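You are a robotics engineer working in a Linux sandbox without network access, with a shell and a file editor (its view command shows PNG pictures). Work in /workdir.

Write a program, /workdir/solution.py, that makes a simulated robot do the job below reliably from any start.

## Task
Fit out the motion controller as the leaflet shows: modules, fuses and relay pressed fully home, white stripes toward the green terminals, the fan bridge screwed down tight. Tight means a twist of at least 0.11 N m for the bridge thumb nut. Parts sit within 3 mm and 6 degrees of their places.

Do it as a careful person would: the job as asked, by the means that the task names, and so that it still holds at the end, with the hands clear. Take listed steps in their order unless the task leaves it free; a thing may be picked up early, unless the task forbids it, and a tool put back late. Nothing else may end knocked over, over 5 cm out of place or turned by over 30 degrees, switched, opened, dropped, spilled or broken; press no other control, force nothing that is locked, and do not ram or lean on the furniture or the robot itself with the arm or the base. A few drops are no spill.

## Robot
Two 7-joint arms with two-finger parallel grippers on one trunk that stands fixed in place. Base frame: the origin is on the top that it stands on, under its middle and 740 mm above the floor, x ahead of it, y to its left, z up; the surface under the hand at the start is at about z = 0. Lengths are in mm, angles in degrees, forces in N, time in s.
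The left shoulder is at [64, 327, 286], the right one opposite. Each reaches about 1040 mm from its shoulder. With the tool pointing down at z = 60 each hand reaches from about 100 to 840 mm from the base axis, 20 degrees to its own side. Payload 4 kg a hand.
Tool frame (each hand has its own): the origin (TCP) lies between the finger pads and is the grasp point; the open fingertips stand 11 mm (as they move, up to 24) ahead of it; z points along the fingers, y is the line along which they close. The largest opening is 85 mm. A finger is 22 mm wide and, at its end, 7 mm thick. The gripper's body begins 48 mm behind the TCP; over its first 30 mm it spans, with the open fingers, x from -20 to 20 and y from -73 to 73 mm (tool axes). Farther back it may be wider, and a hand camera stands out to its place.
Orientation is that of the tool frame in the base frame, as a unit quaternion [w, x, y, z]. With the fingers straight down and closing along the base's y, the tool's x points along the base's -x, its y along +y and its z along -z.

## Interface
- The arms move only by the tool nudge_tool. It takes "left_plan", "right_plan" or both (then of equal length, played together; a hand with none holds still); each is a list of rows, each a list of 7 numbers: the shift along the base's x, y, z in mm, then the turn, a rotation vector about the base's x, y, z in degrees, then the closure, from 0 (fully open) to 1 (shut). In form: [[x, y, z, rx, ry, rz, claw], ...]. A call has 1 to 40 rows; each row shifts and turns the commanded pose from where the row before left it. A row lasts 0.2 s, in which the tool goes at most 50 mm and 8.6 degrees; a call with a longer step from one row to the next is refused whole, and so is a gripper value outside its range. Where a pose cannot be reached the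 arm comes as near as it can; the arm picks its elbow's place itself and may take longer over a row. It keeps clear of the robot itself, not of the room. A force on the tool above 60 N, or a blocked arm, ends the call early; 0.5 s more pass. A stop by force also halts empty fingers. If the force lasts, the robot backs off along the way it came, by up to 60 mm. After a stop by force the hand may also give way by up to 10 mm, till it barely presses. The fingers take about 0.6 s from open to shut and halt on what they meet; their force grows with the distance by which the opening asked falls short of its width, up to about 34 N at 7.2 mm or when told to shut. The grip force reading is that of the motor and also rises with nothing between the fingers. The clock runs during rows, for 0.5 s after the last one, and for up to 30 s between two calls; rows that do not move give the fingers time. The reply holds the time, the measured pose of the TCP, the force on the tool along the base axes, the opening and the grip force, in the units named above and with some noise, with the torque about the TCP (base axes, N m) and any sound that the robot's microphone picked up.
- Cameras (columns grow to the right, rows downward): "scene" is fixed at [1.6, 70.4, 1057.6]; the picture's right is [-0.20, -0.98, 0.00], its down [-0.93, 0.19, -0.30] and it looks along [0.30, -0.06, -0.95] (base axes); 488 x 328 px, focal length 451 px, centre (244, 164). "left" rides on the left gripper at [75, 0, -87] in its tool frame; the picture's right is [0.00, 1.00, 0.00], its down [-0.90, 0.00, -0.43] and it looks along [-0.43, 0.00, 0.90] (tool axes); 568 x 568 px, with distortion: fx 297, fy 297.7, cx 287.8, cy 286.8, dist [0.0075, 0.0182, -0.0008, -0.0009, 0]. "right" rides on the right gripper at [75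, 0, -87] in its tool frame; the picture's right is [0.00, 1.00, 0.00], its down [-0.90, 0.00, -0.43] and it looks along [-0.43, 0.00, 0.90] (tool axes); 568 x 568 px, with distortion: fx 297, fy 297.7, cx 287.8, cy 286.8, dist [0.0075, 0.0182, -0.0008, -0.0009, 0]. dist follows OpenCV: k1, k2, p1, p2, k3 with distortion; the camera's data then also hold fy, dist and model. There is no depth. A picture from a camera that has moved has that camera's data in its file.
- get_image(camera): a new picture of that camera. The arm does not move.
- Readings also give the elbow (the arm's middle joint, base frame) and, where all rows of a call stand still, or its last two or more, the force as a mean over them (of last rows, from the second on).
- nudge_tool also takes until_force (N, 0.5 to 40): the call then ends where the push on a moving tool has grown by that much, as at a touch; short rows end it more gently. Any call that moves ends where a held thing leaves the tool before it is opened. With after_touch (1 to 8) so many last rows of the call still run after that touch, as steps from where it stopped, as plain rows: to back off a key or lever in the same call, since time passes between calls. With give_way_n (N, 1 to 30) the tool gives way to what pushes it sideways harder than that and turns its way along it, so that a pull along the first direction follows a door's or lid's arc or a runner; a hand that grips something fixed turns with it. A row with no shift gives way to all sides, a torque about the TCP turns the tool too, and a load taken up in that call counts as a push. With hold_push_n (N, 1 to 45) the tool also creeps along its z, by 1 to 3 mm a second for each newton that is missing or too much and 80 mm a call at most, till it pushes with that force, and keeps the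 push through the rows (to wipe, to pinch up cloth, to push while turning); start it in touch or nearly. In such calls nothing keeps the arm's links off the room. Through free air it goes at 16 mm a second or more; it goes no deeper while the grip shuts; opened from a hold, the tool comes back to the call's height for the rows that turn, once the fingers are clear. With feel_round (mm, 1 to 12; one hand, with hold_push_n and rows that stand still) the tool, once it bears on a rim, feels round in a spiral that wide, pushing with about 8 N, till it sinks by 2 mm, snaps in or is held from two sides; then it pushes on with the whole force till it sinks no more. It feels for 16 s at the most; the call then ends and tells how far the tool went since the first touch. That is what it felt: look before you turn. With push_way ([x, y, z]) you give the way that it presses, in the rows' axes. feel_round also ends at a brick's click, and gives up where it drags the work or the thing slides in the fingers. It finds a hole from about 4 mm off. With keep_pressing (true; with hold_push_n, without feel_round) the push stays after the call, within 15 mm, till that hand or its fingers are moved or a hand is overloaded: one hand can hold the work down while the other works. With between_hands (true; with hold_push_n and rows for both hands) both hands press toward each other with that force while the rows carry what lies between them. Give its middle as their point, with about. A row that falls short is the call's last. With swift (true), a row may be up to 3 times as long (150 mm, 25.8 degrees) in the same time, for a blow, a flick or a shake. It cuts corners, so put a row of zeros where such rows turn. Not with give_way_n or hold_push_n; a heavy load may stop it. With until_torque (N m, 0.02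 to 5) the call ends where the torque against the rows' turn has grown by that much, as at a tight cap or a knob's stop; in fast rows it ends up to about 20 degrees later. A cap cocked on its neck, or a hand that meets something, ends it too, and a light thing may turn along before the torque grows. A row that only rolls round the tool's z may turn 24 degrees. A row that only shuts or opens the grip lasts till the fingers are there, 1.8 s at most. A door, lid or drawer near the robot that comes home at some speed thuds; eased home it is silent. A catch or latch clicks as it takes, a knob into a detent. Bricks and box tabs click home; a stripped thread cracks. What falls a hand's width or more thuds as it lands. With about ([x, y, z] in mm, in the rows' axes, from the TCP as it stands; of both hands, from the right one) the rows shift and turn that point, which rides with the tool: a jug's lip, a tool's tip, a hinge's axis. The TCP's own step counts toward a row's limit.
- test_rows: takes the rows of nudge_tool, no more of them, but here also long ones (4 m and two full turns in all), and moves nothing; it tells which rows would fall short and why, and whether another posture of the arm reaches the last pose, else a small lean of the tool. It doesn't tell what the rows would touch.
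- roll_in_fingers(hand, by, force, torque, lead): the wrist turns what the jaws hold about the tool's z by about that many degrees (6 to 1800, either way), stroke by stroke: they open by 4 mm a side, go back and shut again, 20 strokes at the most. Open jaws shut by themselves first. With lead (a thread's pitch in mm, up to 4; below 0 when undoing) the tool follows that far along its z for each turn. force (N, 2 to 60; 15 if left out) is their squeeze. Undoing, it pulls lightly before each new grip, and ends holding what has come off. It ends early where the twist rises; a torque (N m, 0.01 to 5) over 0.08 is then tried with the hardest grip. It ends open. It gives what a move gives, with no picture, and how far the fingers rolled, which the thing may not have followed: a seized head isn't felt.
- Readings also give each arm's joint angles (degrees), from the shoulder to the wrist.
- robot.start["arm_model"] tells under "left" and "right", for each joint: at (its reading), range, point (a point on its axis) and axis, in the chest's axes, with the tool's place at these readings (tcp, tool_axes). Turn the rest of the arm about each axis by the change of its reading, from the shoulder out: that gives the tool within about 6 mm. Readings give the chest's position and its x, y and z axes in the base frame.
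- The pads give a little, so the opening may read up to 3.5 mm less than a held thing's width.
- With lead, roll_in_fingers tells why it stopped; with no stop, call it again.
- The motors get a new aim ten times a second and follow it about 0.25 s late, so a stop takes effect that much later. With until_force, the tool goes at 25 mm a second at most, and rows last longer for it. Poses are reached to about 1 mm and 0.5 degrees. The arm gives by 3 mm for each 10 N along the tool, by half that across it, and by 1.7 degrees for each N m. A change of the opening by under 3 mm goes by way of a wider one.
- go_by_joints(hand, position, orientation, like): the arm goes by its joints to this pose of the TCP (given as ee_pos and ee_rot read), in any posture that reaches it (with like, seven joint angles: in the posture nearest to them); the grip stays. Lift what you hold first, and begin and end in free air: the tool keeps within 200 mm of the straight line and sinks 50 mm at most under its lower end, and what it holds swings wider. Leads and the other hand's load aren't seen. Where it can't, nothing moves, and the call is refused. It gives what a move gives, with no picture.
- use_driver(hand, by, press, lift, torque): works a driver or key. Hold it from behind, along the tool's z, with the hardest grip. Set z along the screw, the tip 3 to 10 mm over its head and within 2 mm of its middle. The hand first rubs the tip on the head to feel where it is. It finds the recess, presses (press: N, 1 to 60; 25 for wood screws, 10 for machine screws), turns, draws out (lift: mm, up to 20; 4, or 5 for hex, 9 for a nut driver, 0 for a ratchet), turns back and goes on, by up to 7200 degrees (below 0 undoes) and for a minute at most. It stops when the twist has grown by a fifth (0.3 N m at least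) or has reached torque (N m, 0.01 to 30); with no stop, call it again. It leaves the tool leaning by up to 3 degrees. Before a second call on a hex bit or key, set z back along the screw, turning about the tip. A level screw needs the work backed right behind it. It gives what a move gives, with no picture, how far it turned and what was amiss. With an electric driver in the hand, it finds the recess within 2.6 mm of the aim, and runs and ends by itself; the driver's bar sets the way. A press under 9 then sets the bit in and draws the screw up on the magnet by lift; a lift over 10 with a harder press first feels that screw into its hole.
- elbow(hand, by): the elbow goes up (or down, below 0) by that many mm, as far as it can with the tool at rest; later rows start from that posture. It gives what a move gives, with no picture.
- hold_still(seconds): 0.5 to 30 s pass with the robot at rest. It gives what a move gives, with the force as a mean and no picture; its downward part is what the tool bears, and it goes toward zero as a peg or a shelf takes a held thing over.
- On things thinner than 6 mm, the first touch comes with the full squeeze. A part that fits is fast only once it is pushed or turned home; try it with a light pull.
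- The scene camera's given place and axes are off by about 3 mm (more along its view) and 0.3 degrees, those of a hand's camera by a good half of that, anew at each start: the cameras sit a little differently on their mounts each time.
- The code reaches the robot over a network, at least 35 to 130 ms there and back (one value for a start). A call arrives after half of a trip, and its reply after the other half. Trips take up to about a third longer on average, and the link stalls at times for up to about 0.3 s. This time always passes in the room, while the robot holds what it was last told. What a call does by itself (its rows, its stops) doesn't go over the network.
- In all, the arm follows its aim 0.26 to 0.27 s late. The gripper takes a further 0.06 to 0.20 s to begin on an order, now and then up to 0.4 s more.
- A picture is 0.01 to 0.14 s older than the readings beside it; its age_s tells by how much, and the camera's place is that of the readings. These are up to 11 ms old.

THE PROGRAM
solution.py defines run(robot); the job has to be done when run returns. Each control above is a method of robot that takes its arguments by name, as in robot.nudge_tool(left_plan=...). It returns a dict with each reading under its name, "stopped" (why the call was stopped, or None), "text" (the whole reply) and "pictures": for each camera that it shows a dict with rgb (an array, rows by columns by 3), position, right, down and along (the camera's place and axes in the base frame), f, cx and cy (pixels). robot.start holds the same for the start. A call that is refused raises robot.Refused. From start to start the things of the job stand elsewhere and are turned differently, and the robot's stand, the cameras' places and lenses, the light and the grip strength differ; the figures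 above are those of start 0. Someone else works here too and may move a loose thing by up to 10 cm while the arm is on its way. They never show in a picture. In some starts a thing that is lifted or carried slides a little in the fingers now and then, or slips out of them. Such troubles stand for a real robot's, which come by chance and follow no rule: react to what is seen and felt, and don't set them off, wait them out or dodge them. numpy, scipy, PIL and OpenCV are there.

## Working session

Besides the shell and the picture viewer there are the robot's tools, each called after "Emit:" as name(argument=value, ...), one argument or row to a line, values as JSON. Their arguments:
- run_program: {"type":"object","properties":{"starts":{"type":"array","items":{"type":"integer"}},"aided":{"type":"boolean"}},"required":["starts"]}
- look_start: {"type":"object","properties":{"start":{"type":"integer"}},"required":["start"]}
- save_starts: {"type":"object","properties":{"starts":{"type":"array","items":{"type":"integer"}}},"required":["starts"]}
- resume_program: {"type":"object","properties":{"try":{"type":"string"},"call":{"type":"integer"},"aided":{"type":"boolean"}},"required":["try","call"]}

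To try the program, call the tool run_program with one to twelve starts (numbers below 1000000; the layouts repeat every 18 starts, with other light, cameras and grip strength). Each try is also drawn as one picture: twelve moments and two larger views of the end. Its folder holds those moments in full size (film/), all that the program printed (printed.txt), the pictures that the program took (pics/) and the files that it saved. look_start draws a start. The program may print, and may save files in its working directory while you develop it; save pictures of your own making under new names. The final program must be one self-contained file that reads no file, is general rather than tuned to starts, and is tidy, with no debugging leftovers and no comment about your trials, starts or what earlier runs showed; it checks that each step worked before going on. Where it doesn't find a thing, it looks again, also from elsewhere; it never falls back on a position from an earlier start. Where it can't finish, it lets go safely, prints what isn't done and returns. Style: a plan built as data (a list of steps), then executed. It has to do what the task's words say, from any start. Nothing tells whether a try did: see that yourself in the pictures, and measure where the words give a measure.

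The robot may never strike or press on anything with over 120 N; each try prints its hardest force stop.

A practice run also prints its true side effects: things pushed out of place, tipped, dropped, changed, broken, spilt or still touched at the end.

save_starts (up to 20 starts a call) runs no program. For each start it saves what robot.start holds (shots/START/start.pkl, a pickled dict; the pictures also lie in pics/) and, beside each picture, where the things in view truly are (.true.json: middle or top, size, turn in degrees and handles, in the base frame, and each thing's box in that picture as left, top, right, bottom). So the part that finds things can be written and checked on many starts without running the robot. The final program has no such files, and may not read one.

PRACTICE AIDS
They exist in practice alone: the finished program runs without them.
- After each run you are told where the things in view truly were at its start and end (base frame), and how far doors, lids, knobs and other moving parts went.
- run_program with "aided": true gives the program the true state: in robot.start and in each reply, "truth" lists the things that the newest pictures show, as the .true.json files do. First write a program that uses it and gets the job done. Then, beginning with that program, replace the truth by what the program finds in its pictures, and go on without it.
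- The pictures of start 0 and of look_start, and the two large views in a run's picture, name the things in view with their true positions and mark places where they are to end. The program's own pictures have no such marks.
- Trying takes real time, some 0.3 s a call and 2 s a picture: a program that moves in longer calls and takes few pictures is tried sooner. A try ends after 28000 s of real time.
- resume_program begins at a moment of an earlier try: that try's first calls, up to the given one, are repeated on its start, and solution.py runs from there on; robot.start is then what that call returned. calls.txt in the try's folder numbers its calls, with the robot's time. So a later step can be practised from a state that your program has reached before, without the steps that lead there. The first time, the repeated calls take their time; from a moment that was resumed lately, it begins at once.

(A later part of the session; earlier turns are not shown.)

Emit:
run_program(
  starts=[19998,39997,60001,80003,100005,120005,139992,159993,179990,222222,422222,622222],
  aided=false,
)

```text
start 19998: the program ran to its end; ended at 1627 s after 857 calls; force stops 0; side effects: none; picture: runs/039_start19998/film.png
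truly, at the start (base frame, mm): motion controller middle [303.0, 44.0, 29.0], turned -177.0 degrees; brass spacer middle [466.0, 53.0, 15.0], turned -88.0 degrees; brass spacer middle [418.0, -168.0, 23.0], turned -166.0 degrees; fan bridge middle [388.0, -303.0, 12.0], turned -148.0 degrees; red driver module middle [347.0, 171.0, 11.0], turned -174.0 degrees; purple driver module middle [445.0, 103.0, 11.0], turned -149.0 degrees; red driver module middle [459.0, 173.0, 11.0], turned -95.0 degrees; purple driver module middle [178.0, 371.0, 11.0], turned 111.0 degrees; purple driver module middle [466.0, 14.0, 11.0], turned 164.0 degrees; blue fuse middle [366.0, 246.0, 11.0], turned -56.0 degrees; yellow fuse middle [410.0, 435.0, 3.0], turned 139.0 degrees; relay middle [227.0, 429.0, 15.0], turned -58.0 degrees; processor module middle [467.0, 271.0, 10.0], turned 165.0 degrees; radio module middle [237.0, 145.0, 10.0], turned 73.0 degrees; bridge thumb nut middle [201.0, -78.0, 8.0], turned 173.0 degrees; bridge thumb nut middle [333.0, -81.0, 10.0], turned -20.0 degrees
truly, at the end (base frame, mm): motion controller middle [304.0, 44.0, 29.0], turned -177.0 degrees; fan bridge middle [305.0, 16.0, 49.0], turned -177.0 degrees; red driver module middle [369.0, 19.0, 25.0], turned -177.0 degrees; relay middle [338.0, 77.0, 29.0], turned -177.0 degrees; processor module middle [288.0, 75.0, 24.0], turned -177.0 degrees; radio module middle [236.0, 73.0, 24.0], turned -177.0 degrees; bridge thumb nut middle [397.0, 21.0, 54.0], turned 160.0 degrees; bridge thumb nut middle [213.0, 11.0, 54.0], turned -180.0 degrees
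Fitted: red driver (axis 1 socket)
Fitted: purple driver (axis 2 socket)
Fitted: red driver (axis 3 socket)
Fitted: purple driver (axis 4 socket)
Fitted: purple driver (axis 5 socket)
Fitted: blue fuse (15 A socket)
Fitted: yellow fuse (20 A socket)
Fitted: relay (relay socket)
Fitted: radio (radio socket)
processor (processor socket): it slipped out of the fingers
Fitted: processor (processor socket)
spacer (first stud): it is not seen to be home
Fitted: spacer (first stud)
Fitted: spacer (second stud)
Fitted: fan bridge (both studs)
thumb nut (first stud): it slipped out of the fingers
Fitted: thumb nut (first stud)
Fitted: thumb nut (second stud)
The controller is fitted out.

start 39997: the program ran to its end; ended at 1711 s after 844 calls; force stops 0; side effects: none; picture: runs/039_start39997/film.png
truly, at the start (base frame, mm): motion controller middle [376.0, -154.0, 29.0], turned -110.0 degrees; brass spacer middle [225.0, -285.0, 15.0], turned 42.0 degrees; brass spacer middle [231.0, -167.0, 15.0], turned -16.0 degrees; fan bridge middle [434.0, -469.0, 15.0], turned 43.0 degrees; red driver module middle [471.0, 52.0, 11.0], turned 63.0 degrees; purple driver module middle [271.0, 248.0, 10.0], turned -164.0 degrees; red driver module middle [167.0, -155.0, 11.0], turned -28.0 degrees; purple driver module middle [217.0, -40.0, 11.0], turned 135.0 degrees; purple driver module middle [221.0, 111.0, 11.0], turned 143.0 degrees; blue fuse middle [310.0, 152.0, 11.0], turned -73.0 degrees; yellow fuse middle [446.0, 6.0, 3.0], turned -147.0 degrees; relay middle [222.0, -101.0, 15.0], turned -150.0 degrees; processor module middle [408.0, 206.0, 13.0], turned 134.0 degrees; radio module middle [227.0, 175.0, 10.0], turned 168.0 degrees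; bridge thumb nut middle [194.0, -403.0, 8.0], turned 25.0 degrees; bridge thumb nut middle [182.0, -227.0, 8.0], turned 18.0 degrees
truly, at the end (base frame, mm): motion controller middle [376.0, -154.0, 29.0], turned -110.0 degrees; brass spacer middle [371.0, -250.0, 27.0], turned 81.0 degrees; fan bridge middle [402.0, -164.0, 49.0], turned 70.0 degrees; red driver module middle [424.0, -104.0, 25.0], turned -110.0 degrees; purple driver module middle [391.0, -194.0, 25.0], turned -110.0 degrees; relay middle [358.0, -110.0, 29.0], turned -111.0 degrees; processor module middle [341.0, -156.0, 24.0], turned -110.0 degrees; radio module middle [323.0, -205.0, 24.0], turned -110.0 degrees; bridge thumb nut middle [434.0, -78.0, 54.0], turned 67.0 degrees; bridge thumb nut middle [371.0, -250.0, 54.0], turned -80.0 degrees; green plug middle [153.0, 466.0, 7.0], turned -90.0 degrees; wiring chart middle [507.0, 730.0, 133.0], turned -90.0 degrees
Fitted: red driver (axis 1 socket)
Fitted: purple driver (axis 2 socket)
Fitted: red driver (axis 3 socket)
Fitted: purple driver (axis 4 socket)
Fitted: purple driver (axis 5 socket)
Fitted: blue fuse (15 A socket)
yellow fuse (20 A socket): it slipped out of the fingers
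Fitted: yellow fuse (20 A socket)
Fitted: relay (relay socket)
Fitted: radio (radio socket)
Fitted: processor (processor socket)
spacer (first stud): it is not seen to be home
Fitted: spacer (first stud)
spacer (second stud): it is not seen to be home
Fitted: spacer (second stud)
Fitted: fan bridge (both studs)
Fitted: thumb nut (first stud)
Fitted: thumb nut (second stud)
The controller is fitted out.

start 60001: the program ran to its end; ended at 1561 s after 732 calls; force stops 0; side effects: none; picture: runs/039_start60001/film.png
truly, at the start (base frame, mm): motion controller middle [288.0, 0.0, 29.0], turned -90.0 degrees; brass spacer middle [432.0, -272.0, 15.0], turned -92.0 degrees; fan bridge middle [298.0, -328.0, 14.0], turned 115.0 degrees; red driver module middle [404.0, 53.0, 11.0], turned -123.0 degrees; purple driver module middle [117.0, 94.0, 11.0], turned 157.0 degrees; red driver module middle [345.0, 150.0, 19.0], turned 73.0 degrees; purple driver module middle [418.0, 259.0, 11.0], turned 69.0 degrees; purple driver module middle [206.0, 368.0, 11.0], turned 73.0 degrees; blue fuse middle [185.0, -111.0, 3.0], turned -55.0 degrees; yellow fuse middle [142.0, 21.0, 3.0], turned 148.0 degrees; relay middle [388.0, 95.0, 15.0], turned -12.0 degrees; processor module middle [144.0, 214.0, 10.0], turned 63.0 degrees; radio module middle [414.0, 146.0, 10.0], turned -36.0 degrees; bridge thumb nut middle [158.0, 96.0, 8.0], turned -6.0 degrees; bridge thumb nut middle [399.0, -22.0, 8.0], turned 176.0 degrees; controller leaflet middle [558.0, -71.0, 133.0], turned -88.0 degrees
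truly, at the end (base frame, mm): motion controller middle [288.0, 0.0, 29.0], turned -90.0 degrees; brass spacer middle [316.0, -92.0, 27.0], turned -66.0 degrees; brass spacer middle [316.0, 92.0, 27.0], turned 114.0 degrees; fan bridge middle [316.0, 0.0, 49.0], turned -90.0 degrees; red driver module middle [316.0, 64.0, 25.0], turned -90.0 degrees; purple driver module middle [316.0, 32.0, 25.0], turned -90.0 degrees; red driver module middle [316.0, 0.0, 25.0], turned -90.0 degrees; purple driver module middle [316.0, -32.0, 25.0], turned -90.0 degrees; purple driver module middle [316.0, -64.0, 25.0], turned -90.0 degrees; blue fuse middle [274.0, 78.0, 24.0], turned 90.0 degrees; yellow fuse middle [242.0, 78.0, 24.0], turned -90.0 degrees; relay middle [256.0, 36.0, 30.0], turned -90.0 degrees; processor module middle [256.0, -14.0, 24.0], turned -90.0 degrees; radio module middle [256.0, -66.0, 24.0], turned -90.0 degrees; bridge thumb nut middle [316.0, -92.0, 54.0], turned -79.0 degrees; bridge thumb nut middle [316.0, 92.0, 54.0], turned -166.0 degrees
Fitted: red driver (axis 1 socket)
Fitted: purple driver (axis 2 socket)
Fitted: red driver (axis 3 socket)
Fitted: purple driver (axis 4 socket)
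Fitted: purple driver (axis 5 socket)
Fitted: blue fuse (15 A socket)
Fitted: yellow fuse (20 A socket)
Fitted: relay (relay socket)
Fitted: radio (radio socket)
Fitted: processor (processor socket)
Fitted: spacer (first stud)
Fitted: spacer (second stud)
Fitted: fan bridge (both studs)
Fitted: thumb nut (first stud)
Fitted: thumb nut (second stud)
The controller is fitted out.

start 80003: the program ran to its end; ended at 1587 s after 789 calls; force stops 0; side effects: none; picture: runs/039_start80003/film.png
truly, at the start (base frame, mm): motion controller middle [298.0, -15.0, 29.0], turned -95.0 degrees; brass spacer middle [391.0, -150.0, 23.0], turned 86.0 degrees; brass spacer middle [321.0, -209.0, 23.0], turned -101.0 degrees; fan bridge middle [308.0, -352.0, 13.0], turned -116.0 degrees; red driver module middle [351.0, 383.0, 11.0], turned 1.0 degrees; purple driver module middle [200.0, 353.0, 11.0], turned 164.0 degrees; red driver module middle [152.0, -154.0, 11.0], turned 15.0 degrees; purple driver module middle [356.0, 312.0, 19.0], turned 134.0 degrees; purple driver module middle [158.0, 47.0, 11.0], turned -142.0 degrees; blue fuse middle [379.0, 257.0, 10.0], turned 103.0 degrees; yellow fuse middle [364.0, 151.0, 11.0], turned -52.0 degrees; relay middle [257.0, 149.0, 23.0], turned -128.0 degrees; processor module middle [404.0, 353.0, 10.0], turned 15.0 degrees; radio module middle [245.0, 386.0, 10.0], turned 134.0 degrees; bridge thumb nut middle [406.0, 11.0, 8.0], turned 122.0 degrees; bridge thumb nut middle [407.0, -46.0, 8.0], turned -171.0 degrees
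truly, at the end (base frame, mm): motion controller middle [296.0, -18.0, 29.0], turned -94.0 degrees; brass spacer middle [318.0, -112.0, 27.0], turned -1.0 degrees; fan bridge middle [324.0, -19.0, 49.0], turned -94.0 degrees; red driver module middle [328.0, 44.0, 25.0], turned -94.0 degrees; purple driver module middle [322.0, -52.0, 25.0], turned -94.0 degrees; blue fuse middle [288.0, 61.0, 24.0], turned 86.0 degrees; yellow fuse middle [256.0, 63.0, 24.0], turned -94.0 degrees; relay middle [266.0, 20.0, 30.0], turned -94.0 degrees; processor module middle [263.0, -30.0, 24.0], turned -94.0 degrees; radio module middle [260.0, -81.0, 24.0], turned -94.0 degrees; bridge thumb nut middle [330.0, 72.0, 54.0], turned 110.0 degrees; bridge thumb nut middle [317.0, -112.0, 54.0], turned 136.0 degrees; green plug middle [103.0, 616.0, 7.0], turned -90.0 degrees
Fitted: red driver (axis 1 socket)
Fitted: purple driver (axis 2 socket)
Fitted: red driver (axis 3 socket)
Fitted: purple driver (axis 4 socket)
Fitted: purple driver (axis 5 socket)
Fitted: blue fuse (15 A socket)
Fitted: yellow fuse (20 A socket)
Fitted: relay (relay socket)
Fitted: radio (radio socket)
Fitted: processor (processor socket)
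Fitted: spacer (first stud)
Fitted: spacer (second stud)
Fitted: fan bridge (both studs)
thumb nut (first stud): it is not seen to be home
Fitted: thumb nut (first stud)
Fitted: thumb nut (second stud)
The controller is fitted out.

start 100005: the program ran to its end; ended at 1797 s after 872 calls; force stops 0; side effects: none; picture: runs/039_start100005/film.png
truly, at the start (base frame, mm): motion controller middle [331.0, -253.0, 29.0], turned 83.0 degrees; brass spacer middle [301.0, -560.0, 23.0], turned -69.0 degrees; brass spacer middle [371.0, -615.0, 15.0], turned 140.0 degrees; fan bridge middle [257.0, -452.0, 16.0], turned -179.0 degrees; red driver module middle [218.0, 118.0, 11.0], turned -35.0 degrees; purple driver module middle [202.0, -348.0, 11.0], turned -132.0 degrees; red driver module middle [452.0, -204.0, 11.0], turned 136.0 degrees; purple driver module middle [445.0, 89.0, 11.0], turned 170.0 degrees; purple driver module middle [448.0, -74.0, 11.0], turned -142.0 degrees; blue fuse middle [228.0, -88.0, 3.0], turned 178.0 degrees; yellow fuse middle [194.0, -118.0, 3.0], turned 139.0 degrees; relay middle [170.0, -37.0, 15.0], turned -178.0 degrees; processor module middle [205.0, 20.0, 10.0], turned 143.0 degrees; radio module middle [480.0, -6.0, 10.0], turned 126.0 degrees; bridge thumb nut middle [189.0, -266.0, 8.0], turned -33.0 degrees; bridge thumb nut middle [200.0, -203.0, 8.0], turned 106.0 degrees
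truly, at the end (base frame, mm): motion controller middle [330.0, -254.0, 29.0], turned 84.0 degrees; brass spacer middle [292.0, -343.0, 27.0], turned 18.0 degrees; fan bridge middle [302.0, -251.0, 49.0], turned 83.0 degrees; blue fuse middle [335.0, -333.0, 24.0], turned -96.0 degrees; yellow fuse middle [367.0, -337.0, 24.0], turned 84.0 degrees; relay middle [358.0, -294.0, 30.0], turned 84.0 degrees; processor module middle [364.0, -244.0, 24.0], turned 84.0 degrees; radio module middle [369.0, -192.0, 24.0], turned 84.0 degrees; bridge thumb nut middle [312.0, -160.0, 54.0], turned 36.0 degrees; bridge thumb nut middle [292.0, -342.0, 54.0], turned 143.0 degrees; wiring chart middle [507.0, 630.0, 133.0], turned -90.0 degrees; fan parts board middle [363.0, -481.0, 10.0], turned -93.0 degrees
Fitted: red driver (axis 1 socket)
Fitted: purple driver (axis 2 socket)
Fitted: red driver (axis 3 socket)
Fitted: purple driver (axis 4 socket)
Fitted: purple driver (axis 5 socket)
Fitted: blue fuse (15 A socket)
Fitted: yellow fuse (20 A socket)
Fitted: relay (relay socket)
Fitted: radio (radio socket)
Fitted: processor (processor socket)
Fitted: spacer (first stud)
spacer (second stud): it is not seen to be home
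Fitted: spacer (second stud)
Fitted: fan bridge (both studs)
Fitted: thumb nut (first stud)
Fitted: thumb nut (second stud)
The controller is fitted out.

start 120005: the program ran to its end; ended at 1462 s after 686 calls; force stops 0; side effects: none; picture: runs/039_start120005/film.png
truly, at the start (base frame, mm): motion controller middle [342.0, -47.0, 29.0], turned -89.0 degrees; brass spacer middle [470.0, -206.0, 15.0], turned -42.0 degrees; brass spacer middle [450.0, -149.0, 15.0], turned -65.0 degrees; fan bridge middle [411.0, -371.0, 18.0], turned -144.0 degrees; red driver module middle [181.0, 201.0, 11.0], turned 48.0 degrees; purple driver module middle [248.0, 343.0, 11.0], turned 15.0 degrees; red driver module middle [454.0, -20.0, 11.0], turned 177.0 degrees; purple driver module middle [393.0, 314.0, 8.0], turned 81.0 degrees; purple driver module middle [460.0, -67.0, 11.0], turned -178.0 degrees; blue fuse middle [463.0, 182.0, 3.0], turned 155.0 degrees; yellow fuse middle [421.0, 216.0, 11.0], turned 120.0 degrees; relay middle [333.0, 366.0, 15.0], turned -89.0 degrees; processor module middle [220.0, 43.0, 10.0], turned 97.0 degrees; radio module middle [238.0, -20.0, 10.0], turned -15.0 degrees; bridge thumb nut middle [435.0, -195.0, 16.0], turned 25.0 degrees; bridge thumb nut middle [200.0, -155.0, 8.0], turned -105.0 degrees
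truly, at the end (base frame, mm): motion controller middle [342.0, -46.0, 29.0], turned -89.0 degrees; brass spacer middle [369.0, 46.0, 27.0], turned -55.0 degrees; fan bridge middle [370.0, -46.0, 49.0], turned -89.0 degrees; red driver module middle [370.0, -46.0, 25.0], turned -89.0 degrees; purple driver module middle [371.0, -78.0, 25.0], turned -89.0 degrees; red driver module middle [370.0, 18.0, 25.0], turned -90.0 degrees; purple driver module middle [371.0, -110.0, 25.0], turned -89.0 degrees; purple driver module middle [370.0, -14.0, 25.0], turned -89.0 degrees; blue fuse middle [327.0, 31.0, 24.0], turned 91.0 degrees; yellow fuse middle [295.0, 31.0, 24.0], turned -89.0 degrees; relay middle [309.0, -11.0, 30.0], turned -89.0 degrees; processor module middle [310.0, -61.0, 24.0], turned -89.0 degrees; radio module middle [311.0, -113.0, 24.0], turned -89.0 degrees; bridge thumb nut middle [369.0, 46.0, 54.0], turned -112.0 degrees; bridge thumb nut middle [371.0, -138.0, 54.0], turned -137.0 degrees; green plug middle [153.0, 566.0, 7.0], turned -90.0 degrees
Fitted: red driver (axis 1 socket)
Fitted: purple driver (axis 2 socket)
Fitted: red driver (axis 3 socket)
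Fitted: purple driver (axis 4 socket)
Fitted: purple driver (axis 5 socket)
Fitted: blue fuse (15 A socket)
Fitted: yellow fuse (20 A socket)
Fitted: relay (relay socket)
Fitted: radio (radio socket)
Fitted: processor (processor socket)
Fitted: spacer (first stud)
Fitted: spacer (second stud)
Fitted: fan bridge (both studs)
Fitted: thumb nut (first stud)
Fitted: thumb nut (second stud)
The controller is fitted out.

start 139992: the program ran to its end; ended at 1917 s after 976 calls; force stops 0; side effects: none; picture: runs/039_start139992/film.png
truly, at the start (base frame, mm): motion controller middle [255.0, -138.0, 29.0], turned -174.0 degrees; brass spacer middle [421.0, -260.0, 15.0], turned 106.0 degrees; brass spacer middle [470.0, -188.0, 15.0], turned -128.0 degrees; fan bridge middle [348.0, -415.0, 24.0], turned 0.0 degrees; red driver module middle [218.0, 174.0, 11.0], turned 143.0 degrees; purple driver module middle [465.0, -12.0, 10.0], turned 173.0 degrees; red driver module middle [200.0, -277.0, 11.0], turned -93.0 degrees; purple driver module middle [445.0, -42.0, 11.0], turned -51.0 degrees; purple driver module middle [312.0, -6.0, 19.0], turned -5.0 degrees; blue fuse middle [182.0, 105.0, 3.0], turned 46.0 degrees; yellow fuse middle [384.0, 103.0, 21.0], turned 87.0 degrees; relay middle [364.0, 157.0, 23.0], turned -84.0 degrees; processor module middle [208.0, -6.0, 10.0], turned 108.0 degrees; radio module middle [171.0, 59.0, 10.0], turned -30.0 degrees; bridge thumb nut middle [361.0, -539.0, 8.0], turned -80.0 degrees; bridge thumb nut middle [457.0, -279.0, 8.0], turned -94.0 degrees
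truly, at the end (base frame, mm): motion controller middle [255.0, -137.0, 29.0], turned -174.0 degrees; brass spacer middle [167.0, -175.0, 27.0], turned 138.0 degrees; brass spacer middle [350.0, -156.0, 27.0], turned -154.0 degrees; fan bridge middle [258.0, -165.0, 49.0], turned 6.0 degrees; red driver module middle [322.0, -159.0, 25.0], turned -174.0 degrees; purple driver module middle [194.0, -172.0, 25.0], turned -174.0 degrees; purple driver module middle [226.0, -169.0, 25.0], turned -174.0 degrees; blue fuse middle [332.0, -115.0, 24.0], turned 6.0 degrees; yellow fuse middle [328.0, -84.0, 24.0], turned -174.0 degrees; relay middle [288.0, -102.0, 30.0], turned -174.0 degrees; processor module middle [238.0, -107.0, 24.0], turned -174.0 degrees; radio module middle [186.0, -113.0, 24.0], turned -174.0 degrees; bridge thumb nut middle [167.0, -175.0, 54.0], turned -69.0 degrees; bridge thumb nut middle [350.0, -156.0, 54.0], turned -8.0 degrees; green plug middle [153.0, 466.0, 7.0], turned -90.0 degrees; wiring chart middle [507.0, 730.0, 133.0], turned -90.0 degrees
Fitted: red driver (axis 1 socket)
Fitted: purple driver (axis 2 socket)
Fitted: red driver (axis 3 socket)
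Fitted: purple driver (axis 4 socket)
purple driver (axis 5 socket): it slipped out of the fingers
Fitted: purple driver (axis 5 socket)
Fitted: blue fuse (15 A socket)
yellow fuse (20 A socket): it is stuck in its holder, and the other hand can't get at the tray
Fitted: yellow fuse (20 A socket)
Fitted: relay (relay socket)
Fitted: radio (radio socket)
Fitted: processor (processor socket)
Fitted: spacer (first stud)
Fitted: spacer (second stud)
Fitted: fan bridge (both studs)
Fitted: thumb nut (first stud)
thumb nut (second stud): it slipped out of the fingers
Fitted: thumb nut (second stud)
The controller is fitted out.

start 159993: the program ran to its end; ended at 1827 s after 942 calls; force stops 0; side effects: none; picture: runs/039_start159993/film.png
truly, at the start (base frame, mm): motion controller middle [370.0, -185.0, 29.0], turned -180.0 degrees; brass spacer middle [227.0, -228.0, 15.0], turned -146.0 degrees; fan bridge middle [353.0, -467.0, 15.0], turned 94.0 degrees; red driver module middle [458.0, 65.0, 11.0], turned 69.0 degrees; purple driver module middle [209.0, -96.0, 11.0], turned -59.0 degrees; red driver module middle [461.0, 1.0, 11.0], turned -62.0 degrees; purple driver module middle [258.0, 258.0, 8.0], turned 110.0 degrees; purple driver module middle [250.0, 148.0, 19.0], turned 153.0 degrees; blue fuse middle [475.0, 165.0, 3.0], turned -9.0 degrees; yellow fuse middle [413.0, -31.0, 3.0], turned -139.0 degrees; relay middle [371.0, 142.0, 24.0], turned 94.0 degrees; processor module middle [198.0, 105.0, 10.0], turned -51.0 degrees; radio module middle [280.0, 223.0, 10.0], turned 91.0 degrees; bridge thumb nut middle [200.0, -367.0, 8.0], turned -52.0 degrees; bridge thumb nut middle [449.0, -437.0, 16.0], turned 95.0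 degrees; controller leaflet middle [633.0, -119.0, 133.0], turned -90.0 degrees
truly, at the end (base frame, mm): motion controller middle [371.0, -185.0, 29.0], turned -180.0 degrees; brass spacer middle [279.0, -213.0, 27.0], turned -114.0 degrees; brass spacer middle [463.0, -212.0, 27.0], turned 53.0 degrees; fan bridge middle [371.0, -213.0, 49.0], turned -180.0 degrees; red driver module middle [371.0, -213.0, 25.0], turned -180.0 degrees; purple driver module middle [403.0, -213.0, 25.0], turned 180.0 degrees; red driver module middle [435.0, -213.0, 25.0], turned -180.0 degrees; purple driver module middle [307.0, -213.0, 25.0], turned -180.0 degrees; purple driver module middle [339.0, -213.0, 25.0], turned -180.0 degrees; blue fuse middle [449.0, -171.0, 24.0], turned 0.0 degrees; yellow fuse middle [449.0, -139.0, 24.0], turned -180.0 degrees; relay middle [407.0, -153.0, 29.0], turned -180.0 degrees; processor module middle [357.0, -153.0, 24.0], turned -180.0 degrees; radio module middle [305.0, -153.0, 24.0], turned -180.0 degrees; bridge thumb nut middle [279.0, -213.0, 54.0], turned -63.0 degrees; bridge thumb nut middle [463.0, -213.0, 54.0], turned 82.0 degrees
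Fitted: red driver (axis 1 socket)
Fitted: purple driver (axis 2 socket)
Fitted: red driver (axis 3 socket)
Fitted: purple driver (axis 4 socket)
Fitted: purple driver (axis 5 socket)
Fitted: blue fuse (15 A socket)
Fitted: yellow fuse (20 A socket)
Fitted: relay (relay socket)
Fitted: radio (radio socket)
Fitted: processor (processor socket)
Fitted: spacer (first stud)
spacer (second stud): it slipped out of the fingers
Fitted: spacer (second stud)
fan bridge (both studs): it slipped out of the fingers
Fitted: fan bridge (both studs)
Fitted: thumb nut (first stud)
thumb nut (second stud): it slipped out of the fingers
Fitted: thumb nut (second stud)
The controller is fitted out.

start 179990: the program ran to its end; ended at 1870 s after 914 calls; force stops 0; side effects: none; picture: runs/039_start179990/film.png
truly, at the start (base frame, mm): motion controller middle [378.0, -146.0, 29.0], turned 92.0 degrees; brass spacer middle [329.0, -520.0, 15.0], turned -126.0 degrees; brass spacer middle [469.0, -376.0, 15.0], turned -134.0 degrees; fan bridge middle [189.0, -385.0, 8.0], turned 96.0 degrees; red driver module middle [197.0, -12.0, 11.0], turned 90.0 degrees; purple driver module middle [231.0, 220.0, 11.0], turned 33.0 degrees; red driver module middle [459.0, 109.0, 8.0], turned 53.0 degrees; purple driver module middle [186.0, 50.0, 11.0], turned 79.0 degrees; purple driver module middle [223.0, -142.0, 11.0], turned 82.0 degrees; blue fuse middle [228.0, 28.0, 3.0], turned 98.0 degrees; yellow fuse middle [209.0, -75.0, 3.0], turned -94.0 degrees; relay middle [194.0, 131.0, 15.0], turned 116.0 degrees; processor module middle [352.0, 51.0, 21.0], turned -90.0 degrees; radio module middle [463.0, 80.0, 10.0], turned -117.0 degrees; bridge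 thumb nut middle [291.0, -437.0, 16.0], turned -112.0 degrees; bridge thumb nut middle [380.0, -437.0, 16.0], turned 145.0 degrees
truly, at the end (base frame, mm): motion controller middle [378.0, -146.0, 29.0], turned 92.0 degrees; brass spacer middle [354.0, -239.0, 27.0], turned 179.0 degrees; fan bridge middle [350.0, -148.0, 49.0], turned 92.0 degrees; red driver module middle [353.0, -211.0, 25.0], turned 92.0 degrees; purple driver module middle [348.0, -83.0, 25.0], turned 92.0 degrees; red driver module middle [350.0, -147.0, 25.0], turned 92.0 degrees; purple driver module middle [349.0, -115.0, 25.0], turned 92.0 degrees; purple driver module middle [352.0, -179.0, 25.0], turned 92.0 degrees; blue fuse middle [395.0, -223.0, 24.0], turned -88.0 degrees; yellow fuse middle [427.0, -223.0, 24.0], turned -88.0 degrees; relay middle [411.0, -181.0, 29.0], turned 92.0 degrees; processor module middle [410.0, -131.0, 24.0], turned 92.0 degrees; radio module middle [408.0, -79.0, 24.0], turned 92.0 degrees; bridge thumb nut middle [347.0, -55.0, 54.0], turned -159.0 degrees; bridge thumb nut middle [354.0, -239.0, 54.0], turned 52.0 degrees; wiring chart middle [507.0, 730.0, 133.0], turned -90.0 degrees
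Fitted: red driver (axis 1 socket)
Fitted: purple driver (axis 2 socket)
Fitted: red driver (axis 3 socket)
Fitted: purple driver (axis 4 socket)
Fitted: purple driver (axis 5 socket)
Fitted: blue fuse (15 A socket)
Fitted: yellow fuse (20 A socket)
Fitted: relay (relay socket)
Fitted: radio (radio socket)
processor (processor socket): it did not snap into its socket
Fitted: processor (processor socket)
Fitted: spacer (first stud)
spacer (second stud): it is not seen to be home
Fitted: spacer (second stud)
Fitted: fan bridge (both studs)
Fitted: thumb nut (first stud)
Fitted: thumb nut (second stud)
The controller is fitted out.

start 222222: the program ran to its end; ended at 1839 s after 964 calls; force stops 0; side effects: none; picture: runs/039_start222222/film.png
truly, at the start (base frame, mm): motion controller middle [338.0, -100.0, 29.0], turned -90.0 degrees; brass spacer middle [209.0, -373.0, 15.0], turned 130.0 degrees; brass spacer middle [218.0, -184.0, 15.0], turned -16.0 degrees; fan bridge middle [391.0, -469.0, 13.0], turned 146.0 degrees; red driver module middle [435.0, 11.0, 11.0], turned -148.0 degrees; purple driver module middle [308.0, 285.0, 11.0], turned -9.0 degrees; red driver module middle [193.0, -30.0, 11.0], turned 121.0 degrees; purple driver module middle [435.0, -93.0, 11.0], turned 148.0 degrees; purple driver module middle [212.0, 68.0, 10.0], turned -41.0 degrees; blue fuse middle [376.0, 231.0, 11.0], turned 80.0 degrees; yellow fuse middle [268.0, 257.0, 3.0], turned 117.0 degrees; relay middle [202.0, 142.0, 12.0], turned -165.0 degrees; processor module middle [357.0, 160.0, 18.0], turned 166.0 degrees; radio module middle [289.0, 45.0, 18.0], turned 164.0 degrees; bridge thumb nut middle [263.0, -421.0, 16.0], turned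 -1.0 degrees; bridge thumb nut middle [407.0, -317.0, 16.0], turned -153.0 degrees
truly, at the end (base frame, mm): motion controller middle [338.0, -100.0, 29.0], turned -90.0 degrees; brass spacer middle [366.0, -193.0, 27.0], turned -18.0 degrees; fan bridge middle [366.0, -100.0, 49.0], turned 90.0 degrees; red driver module middle [367.0, -36.0, 25.0], turned -91.0 degrees; purple driver module middle [366.0, -132.0, 25.0], turned -90.0 degrees; purple driver module middle [366.0, -164.0, 25.0], turned -90.0 degrees; blue fuse middle [324.0, -21.0, 24.0], turned 90.0 degrees; yellow fuse middle [292.0, -21.0, 24.0], turned 90.0 degrees; relay middle [306.0, -64.0, 30.0], turned -91.0 degrees; processor module middle [306.0, -114.0, 24.0], turned -90.0 degrees; radio module middle [306.0, -166.0, 24.0], turned -91.0 degrees; bridge thumb nut middle [366.0, -192.0, 54.0], turned -36.0 degrees; bridge thumb nut middle [367.0, -8.0, 54.0], turned -150.0 degrees; green plug middle [153.0, 516.0, 7.0], turned -90.0 degrees
Fitted: red driver (axis 1 socket)
Fitted: purple driver (axis 2 socket)
Fitted: red driver (axis 3 socket)
Fitted: purple driver (axis 4 socket)
Fitted: purple driver (axis 5 socket)
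Fitted: blue fuse (15 A socket)
yellow fuse (20 A socket): it slipped out of the fingers
Fitted: yellow fuse (20 A socket)
Fitted: relay (relay socket)
Fitted: radio (radio socket)
Fitted: processor (processor socket)
Fitted: spacer (first stud)
Fitted: spacer (second stud)
Fitted: fan bridge (both studs)
Fitted: thumb nut (first stud)
thumb nut (second stud): the fingers met something
Fitted: thumb nut (second stud)
The controller is fitted out.

start 422222: the program ran to its end; ended at 1584 s after 791 calls; force stops 0; side effects: none; picture: runs/039_start422222/film.png
truly, at the start (base frame, mm): motion controller middle [338.0, -150.0, 29.0], turned -90.0 degrees; brass spacer middle [229.0, -270.0, 15.0], turned -109.0 degrees; brass spacer middle [472.0, -512.0, 15.0], turned -53.0 degrees; fan bridge middle [242.0, -459.0, 13.0], turned 139.0 degrees; red driver module middle [249.0, 102.0, 19.0], turned -167.0 degrees; purple driver module middle [248.0, 222.0, 11.0], turned -115.0 degrees; red driver module middle [178.0, 160.0, 11.0], turned -93.0 degrees; purple driver module middle [350.0, 44.0, 19.0], turned 25.0 degrees; purple driver module middle [469.0, -185.0, 11.0], turned -38.0 degrees; blue fuse middle [196.0, -45.0, 3.0], turned -87.0 degrees; yellow fuse middle [406.0, 230.0, 3.0], turned 6.0 degrees; relay middle [309.0, -26.0, 12.0], turned -7.0 degrees; processor module middle [449.0, 136.0, 13.0], turned 13.0 degrees; radio module middle [407.0, -9.0, 18.0], turned 27.0 degrees; bridge thumb nut middle [214.0, -173.0, 8.0], turned -44.0 degrees; bridge thumb nut middle [475.0, -66.0, 8.0], turned -85.0 degrees
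truly, at the end (base frame, mm): motion controller middle [338.0, -150.0, 29.0], turned -90.0 degrees; brass spacer middle [366.0, -58.0, 27.0], turned -58.0 degrees; brass spacer middle [366.0, -242.0, 27.0], turned -56.0 degrees; fan bridge middle [366.0, -150.0, 49.0], turned -90.0 degrees; red driver module middle [366.0, -86.0, 25.0], turned -89.0 degrees; purple driver module middle [367.0, -214.0, 25.0], turned -90.0 degrees; purple driver module middle [367.0, -182.0, 25.0], turned -90.0 degrees; purple driver module middle [366.0, -118.0, 25.0], turned -90.0 degrees; blue fuse middle [324.0, -72.0, 24.0], turned -90.0 degrees; yellow fuse middle [292.0, -72.0, 24.0], turned -90.0 degrees; relay middle [306.0, -114.0, 29.0], turned -90.0 degrees; processor module middle [306.0, -164.0, 24.0], turned -90.0 degrees; radio module middle [306.0, -216.0, 24.0], turned -90.0 degrees; bridge thumb nut middle [366.0, -242.0, 54.0], turned -36.0 degrees; bridge thumb nut middle [366.0, -58.0, 54.0], turned 146.0 degrees; green plug middle [153.0, 466.0, 7.0], turned -90.0 degrees
Fitted: red driver (axis 1 socket)
Fitted: purple driver (axis 2 socket)
Fitted: red driver (axis 3 socket)
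Fitted: purple driver (axis 4 socket)
Fitted: purple driver (axis 5 socket)
Fitted: blue fuse (15 A socket)
Fitted: yellow fuse (20 A socket)
Fitted: relay (relay socket)
Fitted: radio (radio socket)
Fitted: processor (processor socket)
Fitted: spacer (first stud)
Fitted: spacer (second stud)
Fitted: fan bridge (both studs)
Fitted: thumb nut (first stud)
Fitted: thumb nut (second stud)
The controller is fitted out.

start 622222: the program ran to its end; ended at 1709 s after 833 calls; force stops 0; side effects: none; picture: runs/039_start622222/film.png
truly, at the start (base frame, mm): motion controller middle [230.0, 97.0, 29.0], turned -148.0 degrees; brass spacer middle [391.0, -117.0, 23.0], turned -33.0 degrees; brass spacer middle [378.0, -6.0, 15.0], turned -99.0 degrees; fan bridge middle [328.0, -250.0, 8.0], turned -5.0 degrees; red driver module middle [266.0, 460.0, 11.0], turned 123.0 degrees; purple driver module middle [250.0, 401.0, 19.0], turned -5.0 degrees; red driver module middle [422.0, 152.0, 11.0], turned 120.0 degrees; purple driver module middle [353.0, 424.0, 19.0], turned 79.0 degrees; purple driver module middle [337.0, 499.0, 11.0], turned -93.0 degrees; blue fuse middle [377.0, 74.0, 3.0], turned 77.0 degrees; yellow fuse middle [300.0, 486.0, 3.0], turned 79.0 degrees; relay middle [150.0, 405.0, 12.0], turned -7.0 degrees; processor module middle [408.0, 256.0, 10.0], turned -80.0 degrees; radio module middle [412.0, 388.0, 10.0], turned -41.0 degrees; controller leaflet middle [561.0, 220.0, 133.0], turned -90.0 degrees; fan parts board middle [298.0, -125.0, 10.0], turned -90.0 degrees
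truly, at the end (base frame, mm): motion controller middle [231.0, 98.0, 29.0], turned -148.0 degrees; brass spacer middle [168.0, 25.0, 27.0], turned -131.0 degrees; brass spacer middle [324.0, 125.0, 27.0], turned -179.0 degrees; fan bridge middle [245.0, 75.0, 49.0], turned 32.0 degrees; purple driver module middle [192.0, 40.0, 25.0], turned -148.0 degrees; red driver module middle [300.0, 109.0, 25.0], turned -147.0 degrees; purple driver module middle [219.0, 57.0, 25.0], turned -148.0 degrees; blue fuse middle [290.0, 152.0, 24.0], turned -148.0 degrees; yellow fuse middle [272.0, 179.0, 24.0], turned 32.0 degrees; relay middle [244.0, 145.0, 29.0], turned -147.0 degrees; processor module middle [202.0, 118.0, 25.0], turned -147.0 degrees; radio module middle [158.0, 90.0, 24.0], turned -148.0 degrees; bridge thumb nut middle [168.0, 25.0, 54.0], turned -148.0 degrees; bridge thumb nut middle [323.0, 124.0, 54.0], turned 28.0 degrees
Fitted: red driver (axis 1 socket)
Fitted: purple driver (axis 2 socket)
Fitted: red driver (axis 3 socket)
Fitted: purple driver (axis 4 socket)
Fitted: purple driver (axis 5 socket)
Fitted: blue fuse (15 A socket)
Fitted: yellow fuse (20 A socket)
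Fitted: relay (relay socket)
Fitted: radio (radio socket)
Fitted: processor (processor socket)
Fitted: spacer (first stud)
Fitted: spacer (second stud)
Fitted: fan bridge (both studs)
Fitted: thumb nut (first stud)
Fitted: thumb nut (second stud)
The controller is fitted out.
```

```bash
cd /workdir; B="{19998:(304,44,-177),39997:(376,-154,-110),60001:(288,0,-90),80003:(297,-16,-94.5),100005:(330,-254,84),120005:(342,-46,-89),139992:(255,-137,-174),159993:(371,-185,180),179990:(378,-146,92),222222:(338,-100,-90),422222:(338,-150,-90),622222:(231,98,-148)}"; python3 tmp/boards.py 039 "$B" 1 26 tmp/m.png; python3 tmp/boards.py 039 "$B" 0 44 tmp/m2.png
grep -H -v "^Fitted\|fitted out" runs/039_*/printed.txt | sed 's/runs.039_start//; s/.printed.txt//'; grep -l "slipped" runs/039_*/printed.txt | wc -l; cat runs/039_*/printed.txt | grep -c slipped
grep -n roll_in runs/039_start80003/calls.txt; k=$(grep -n roll_in runs/039_start80003/calls.txt | sed -n 3p | cut -d: -f1); sed -n "$k,$((k+28))p" runs/039_start80003/calls.txt | awk '{print $4}' | tr '\n' ' '; echo
cmp solution.py runs/039_start19998/solution.py && echo "final file = tested file"; grep -nE "^(import|from) " solution.py; grep -nE "open\(|truth|pickle|imwrite|np\.load|np\.save" solution.py | wc -l
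```

```text
100005:spacer (second stud): it is not seen to be home
139992:purple driver (axis 5 socket): it slipped out of the fingers
139992:yellow fuse (20 A socket): it is stuck in its holder, and the other hand can't get at the tray
139992:thumb nut (second stud): it slipped out of the fingers
159993:spacer (second stud): it slipped out of the fingers
159993:fan bridge (both studs): it slipped out of the fingers
159993:thumb nut (second stud): it slipped out of the fingers
179990:processor (processor socket): it did not snap into its socket
179990:spacer (second stud): it is not seen to be home
19998:processor (processor socket): it slipped out of the fingers
19998:spacer (first stud): it is not seen to be home
19998:thumb nut (first stud): it slipped out of the fingers
222222:yellow fuse (20 A socket): it slipped out of the fingers
222222:thumb nut (second stud): the fingers met something
39997:yellow fuse (20 A socket): it slipped out of the fingers
39997:spacer (first stud): it is not seen to be home
39997:spacer (second stud): it is not seen to be home
80003:thumb nut (first stud): it is not seen to be home
5
9
732:732 1248.6 s roll_in_fingers
733:733 1319.5 s roll_in_fingers
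734:734 1354.1 s roll_in_fingers
780:780 1470.3 s roll_in_fingers
781:781 1540.7 s roll_in_fingers
782:782 1576.6 s roll_in_fingers
roll_in_fingers nudge_tool nudge_tool nudge_tool get_image test_rows nudge_tool go_by_joints get_image test_rows nudge_tool go_by_joints get_image test_rows nudge_tool go_by_joints get_image test_rows nudge_tool go_by_joints get_image test_rows nudge_tool go_by_joints get_image test_rows nudge_tool go_by_joints get_image 
final file = tested file
5:import contextlib
6:import copy
7:import itertools
8:from collections.abc import Callable
9:from dataclasses import dataclass, field, replace
10:from functools import cache, cached_property
12:import cv2
13:import numpy as np
14:from scipy.spatial import ConvexHull, KDTree
15:from scipy.spatial.transform import Rotation
0
```

View /workdir/tmp/m.png

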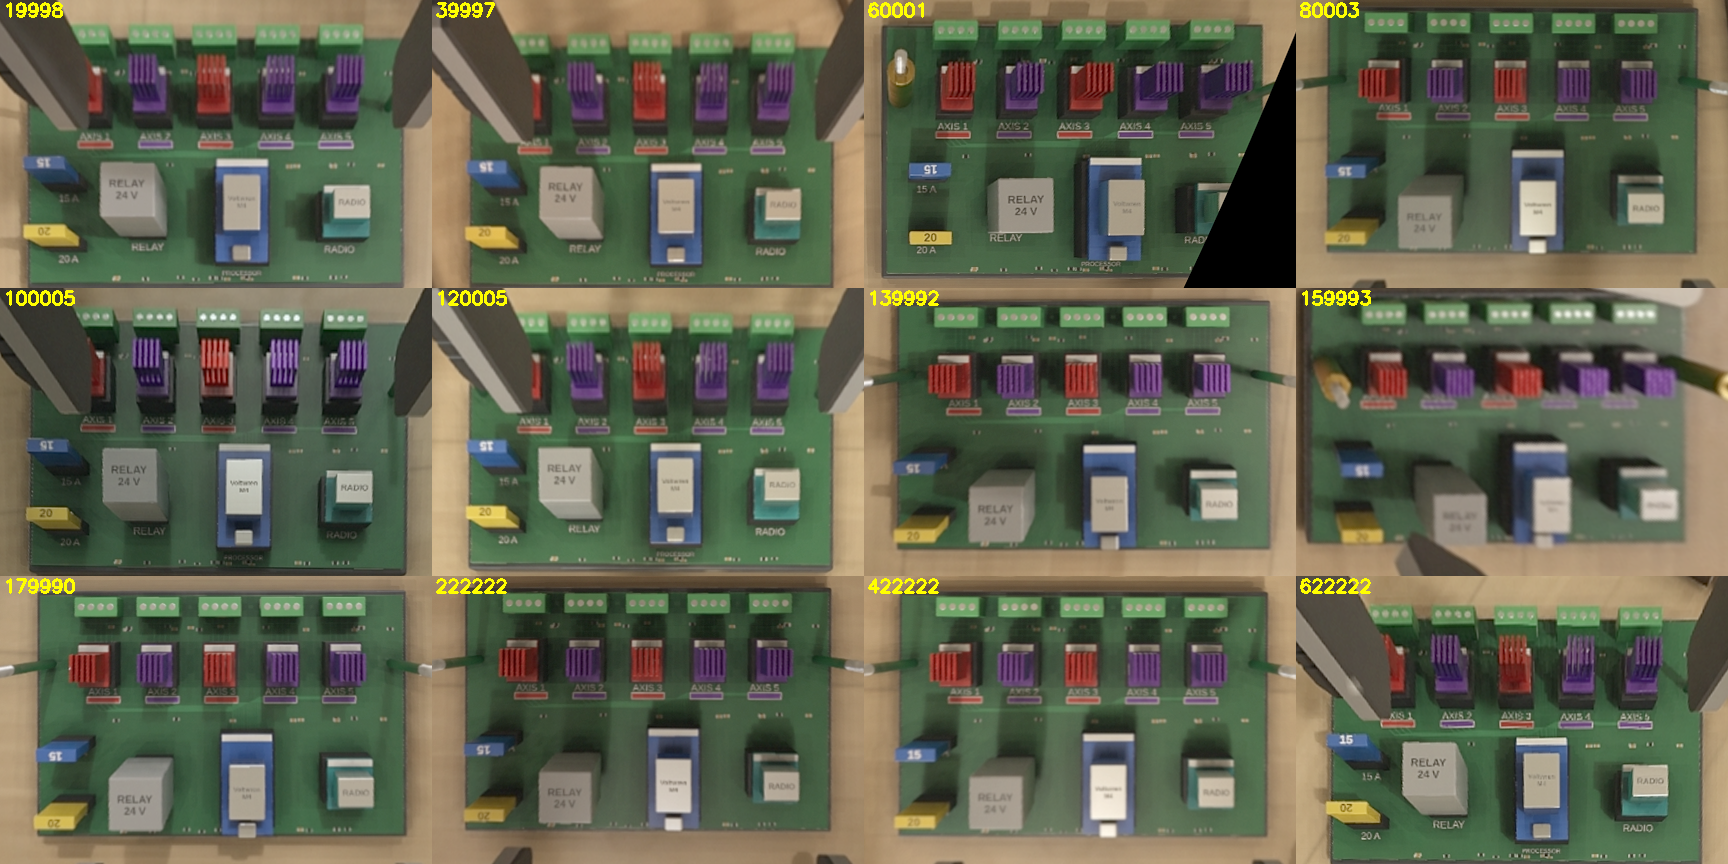

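View /workdir/tmp/m2.png

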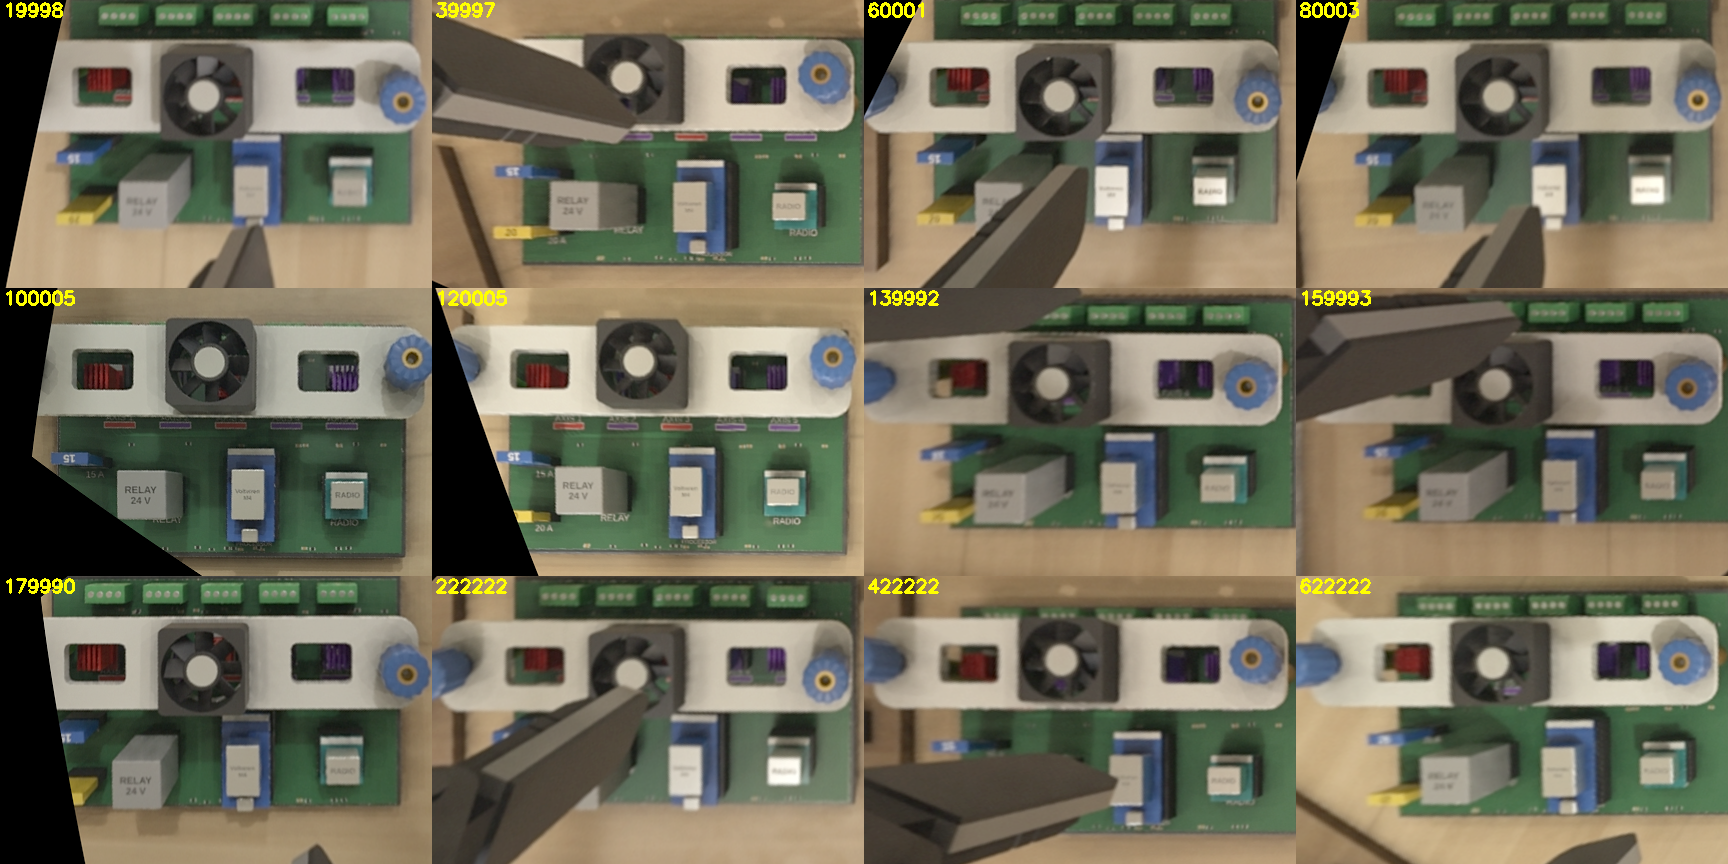

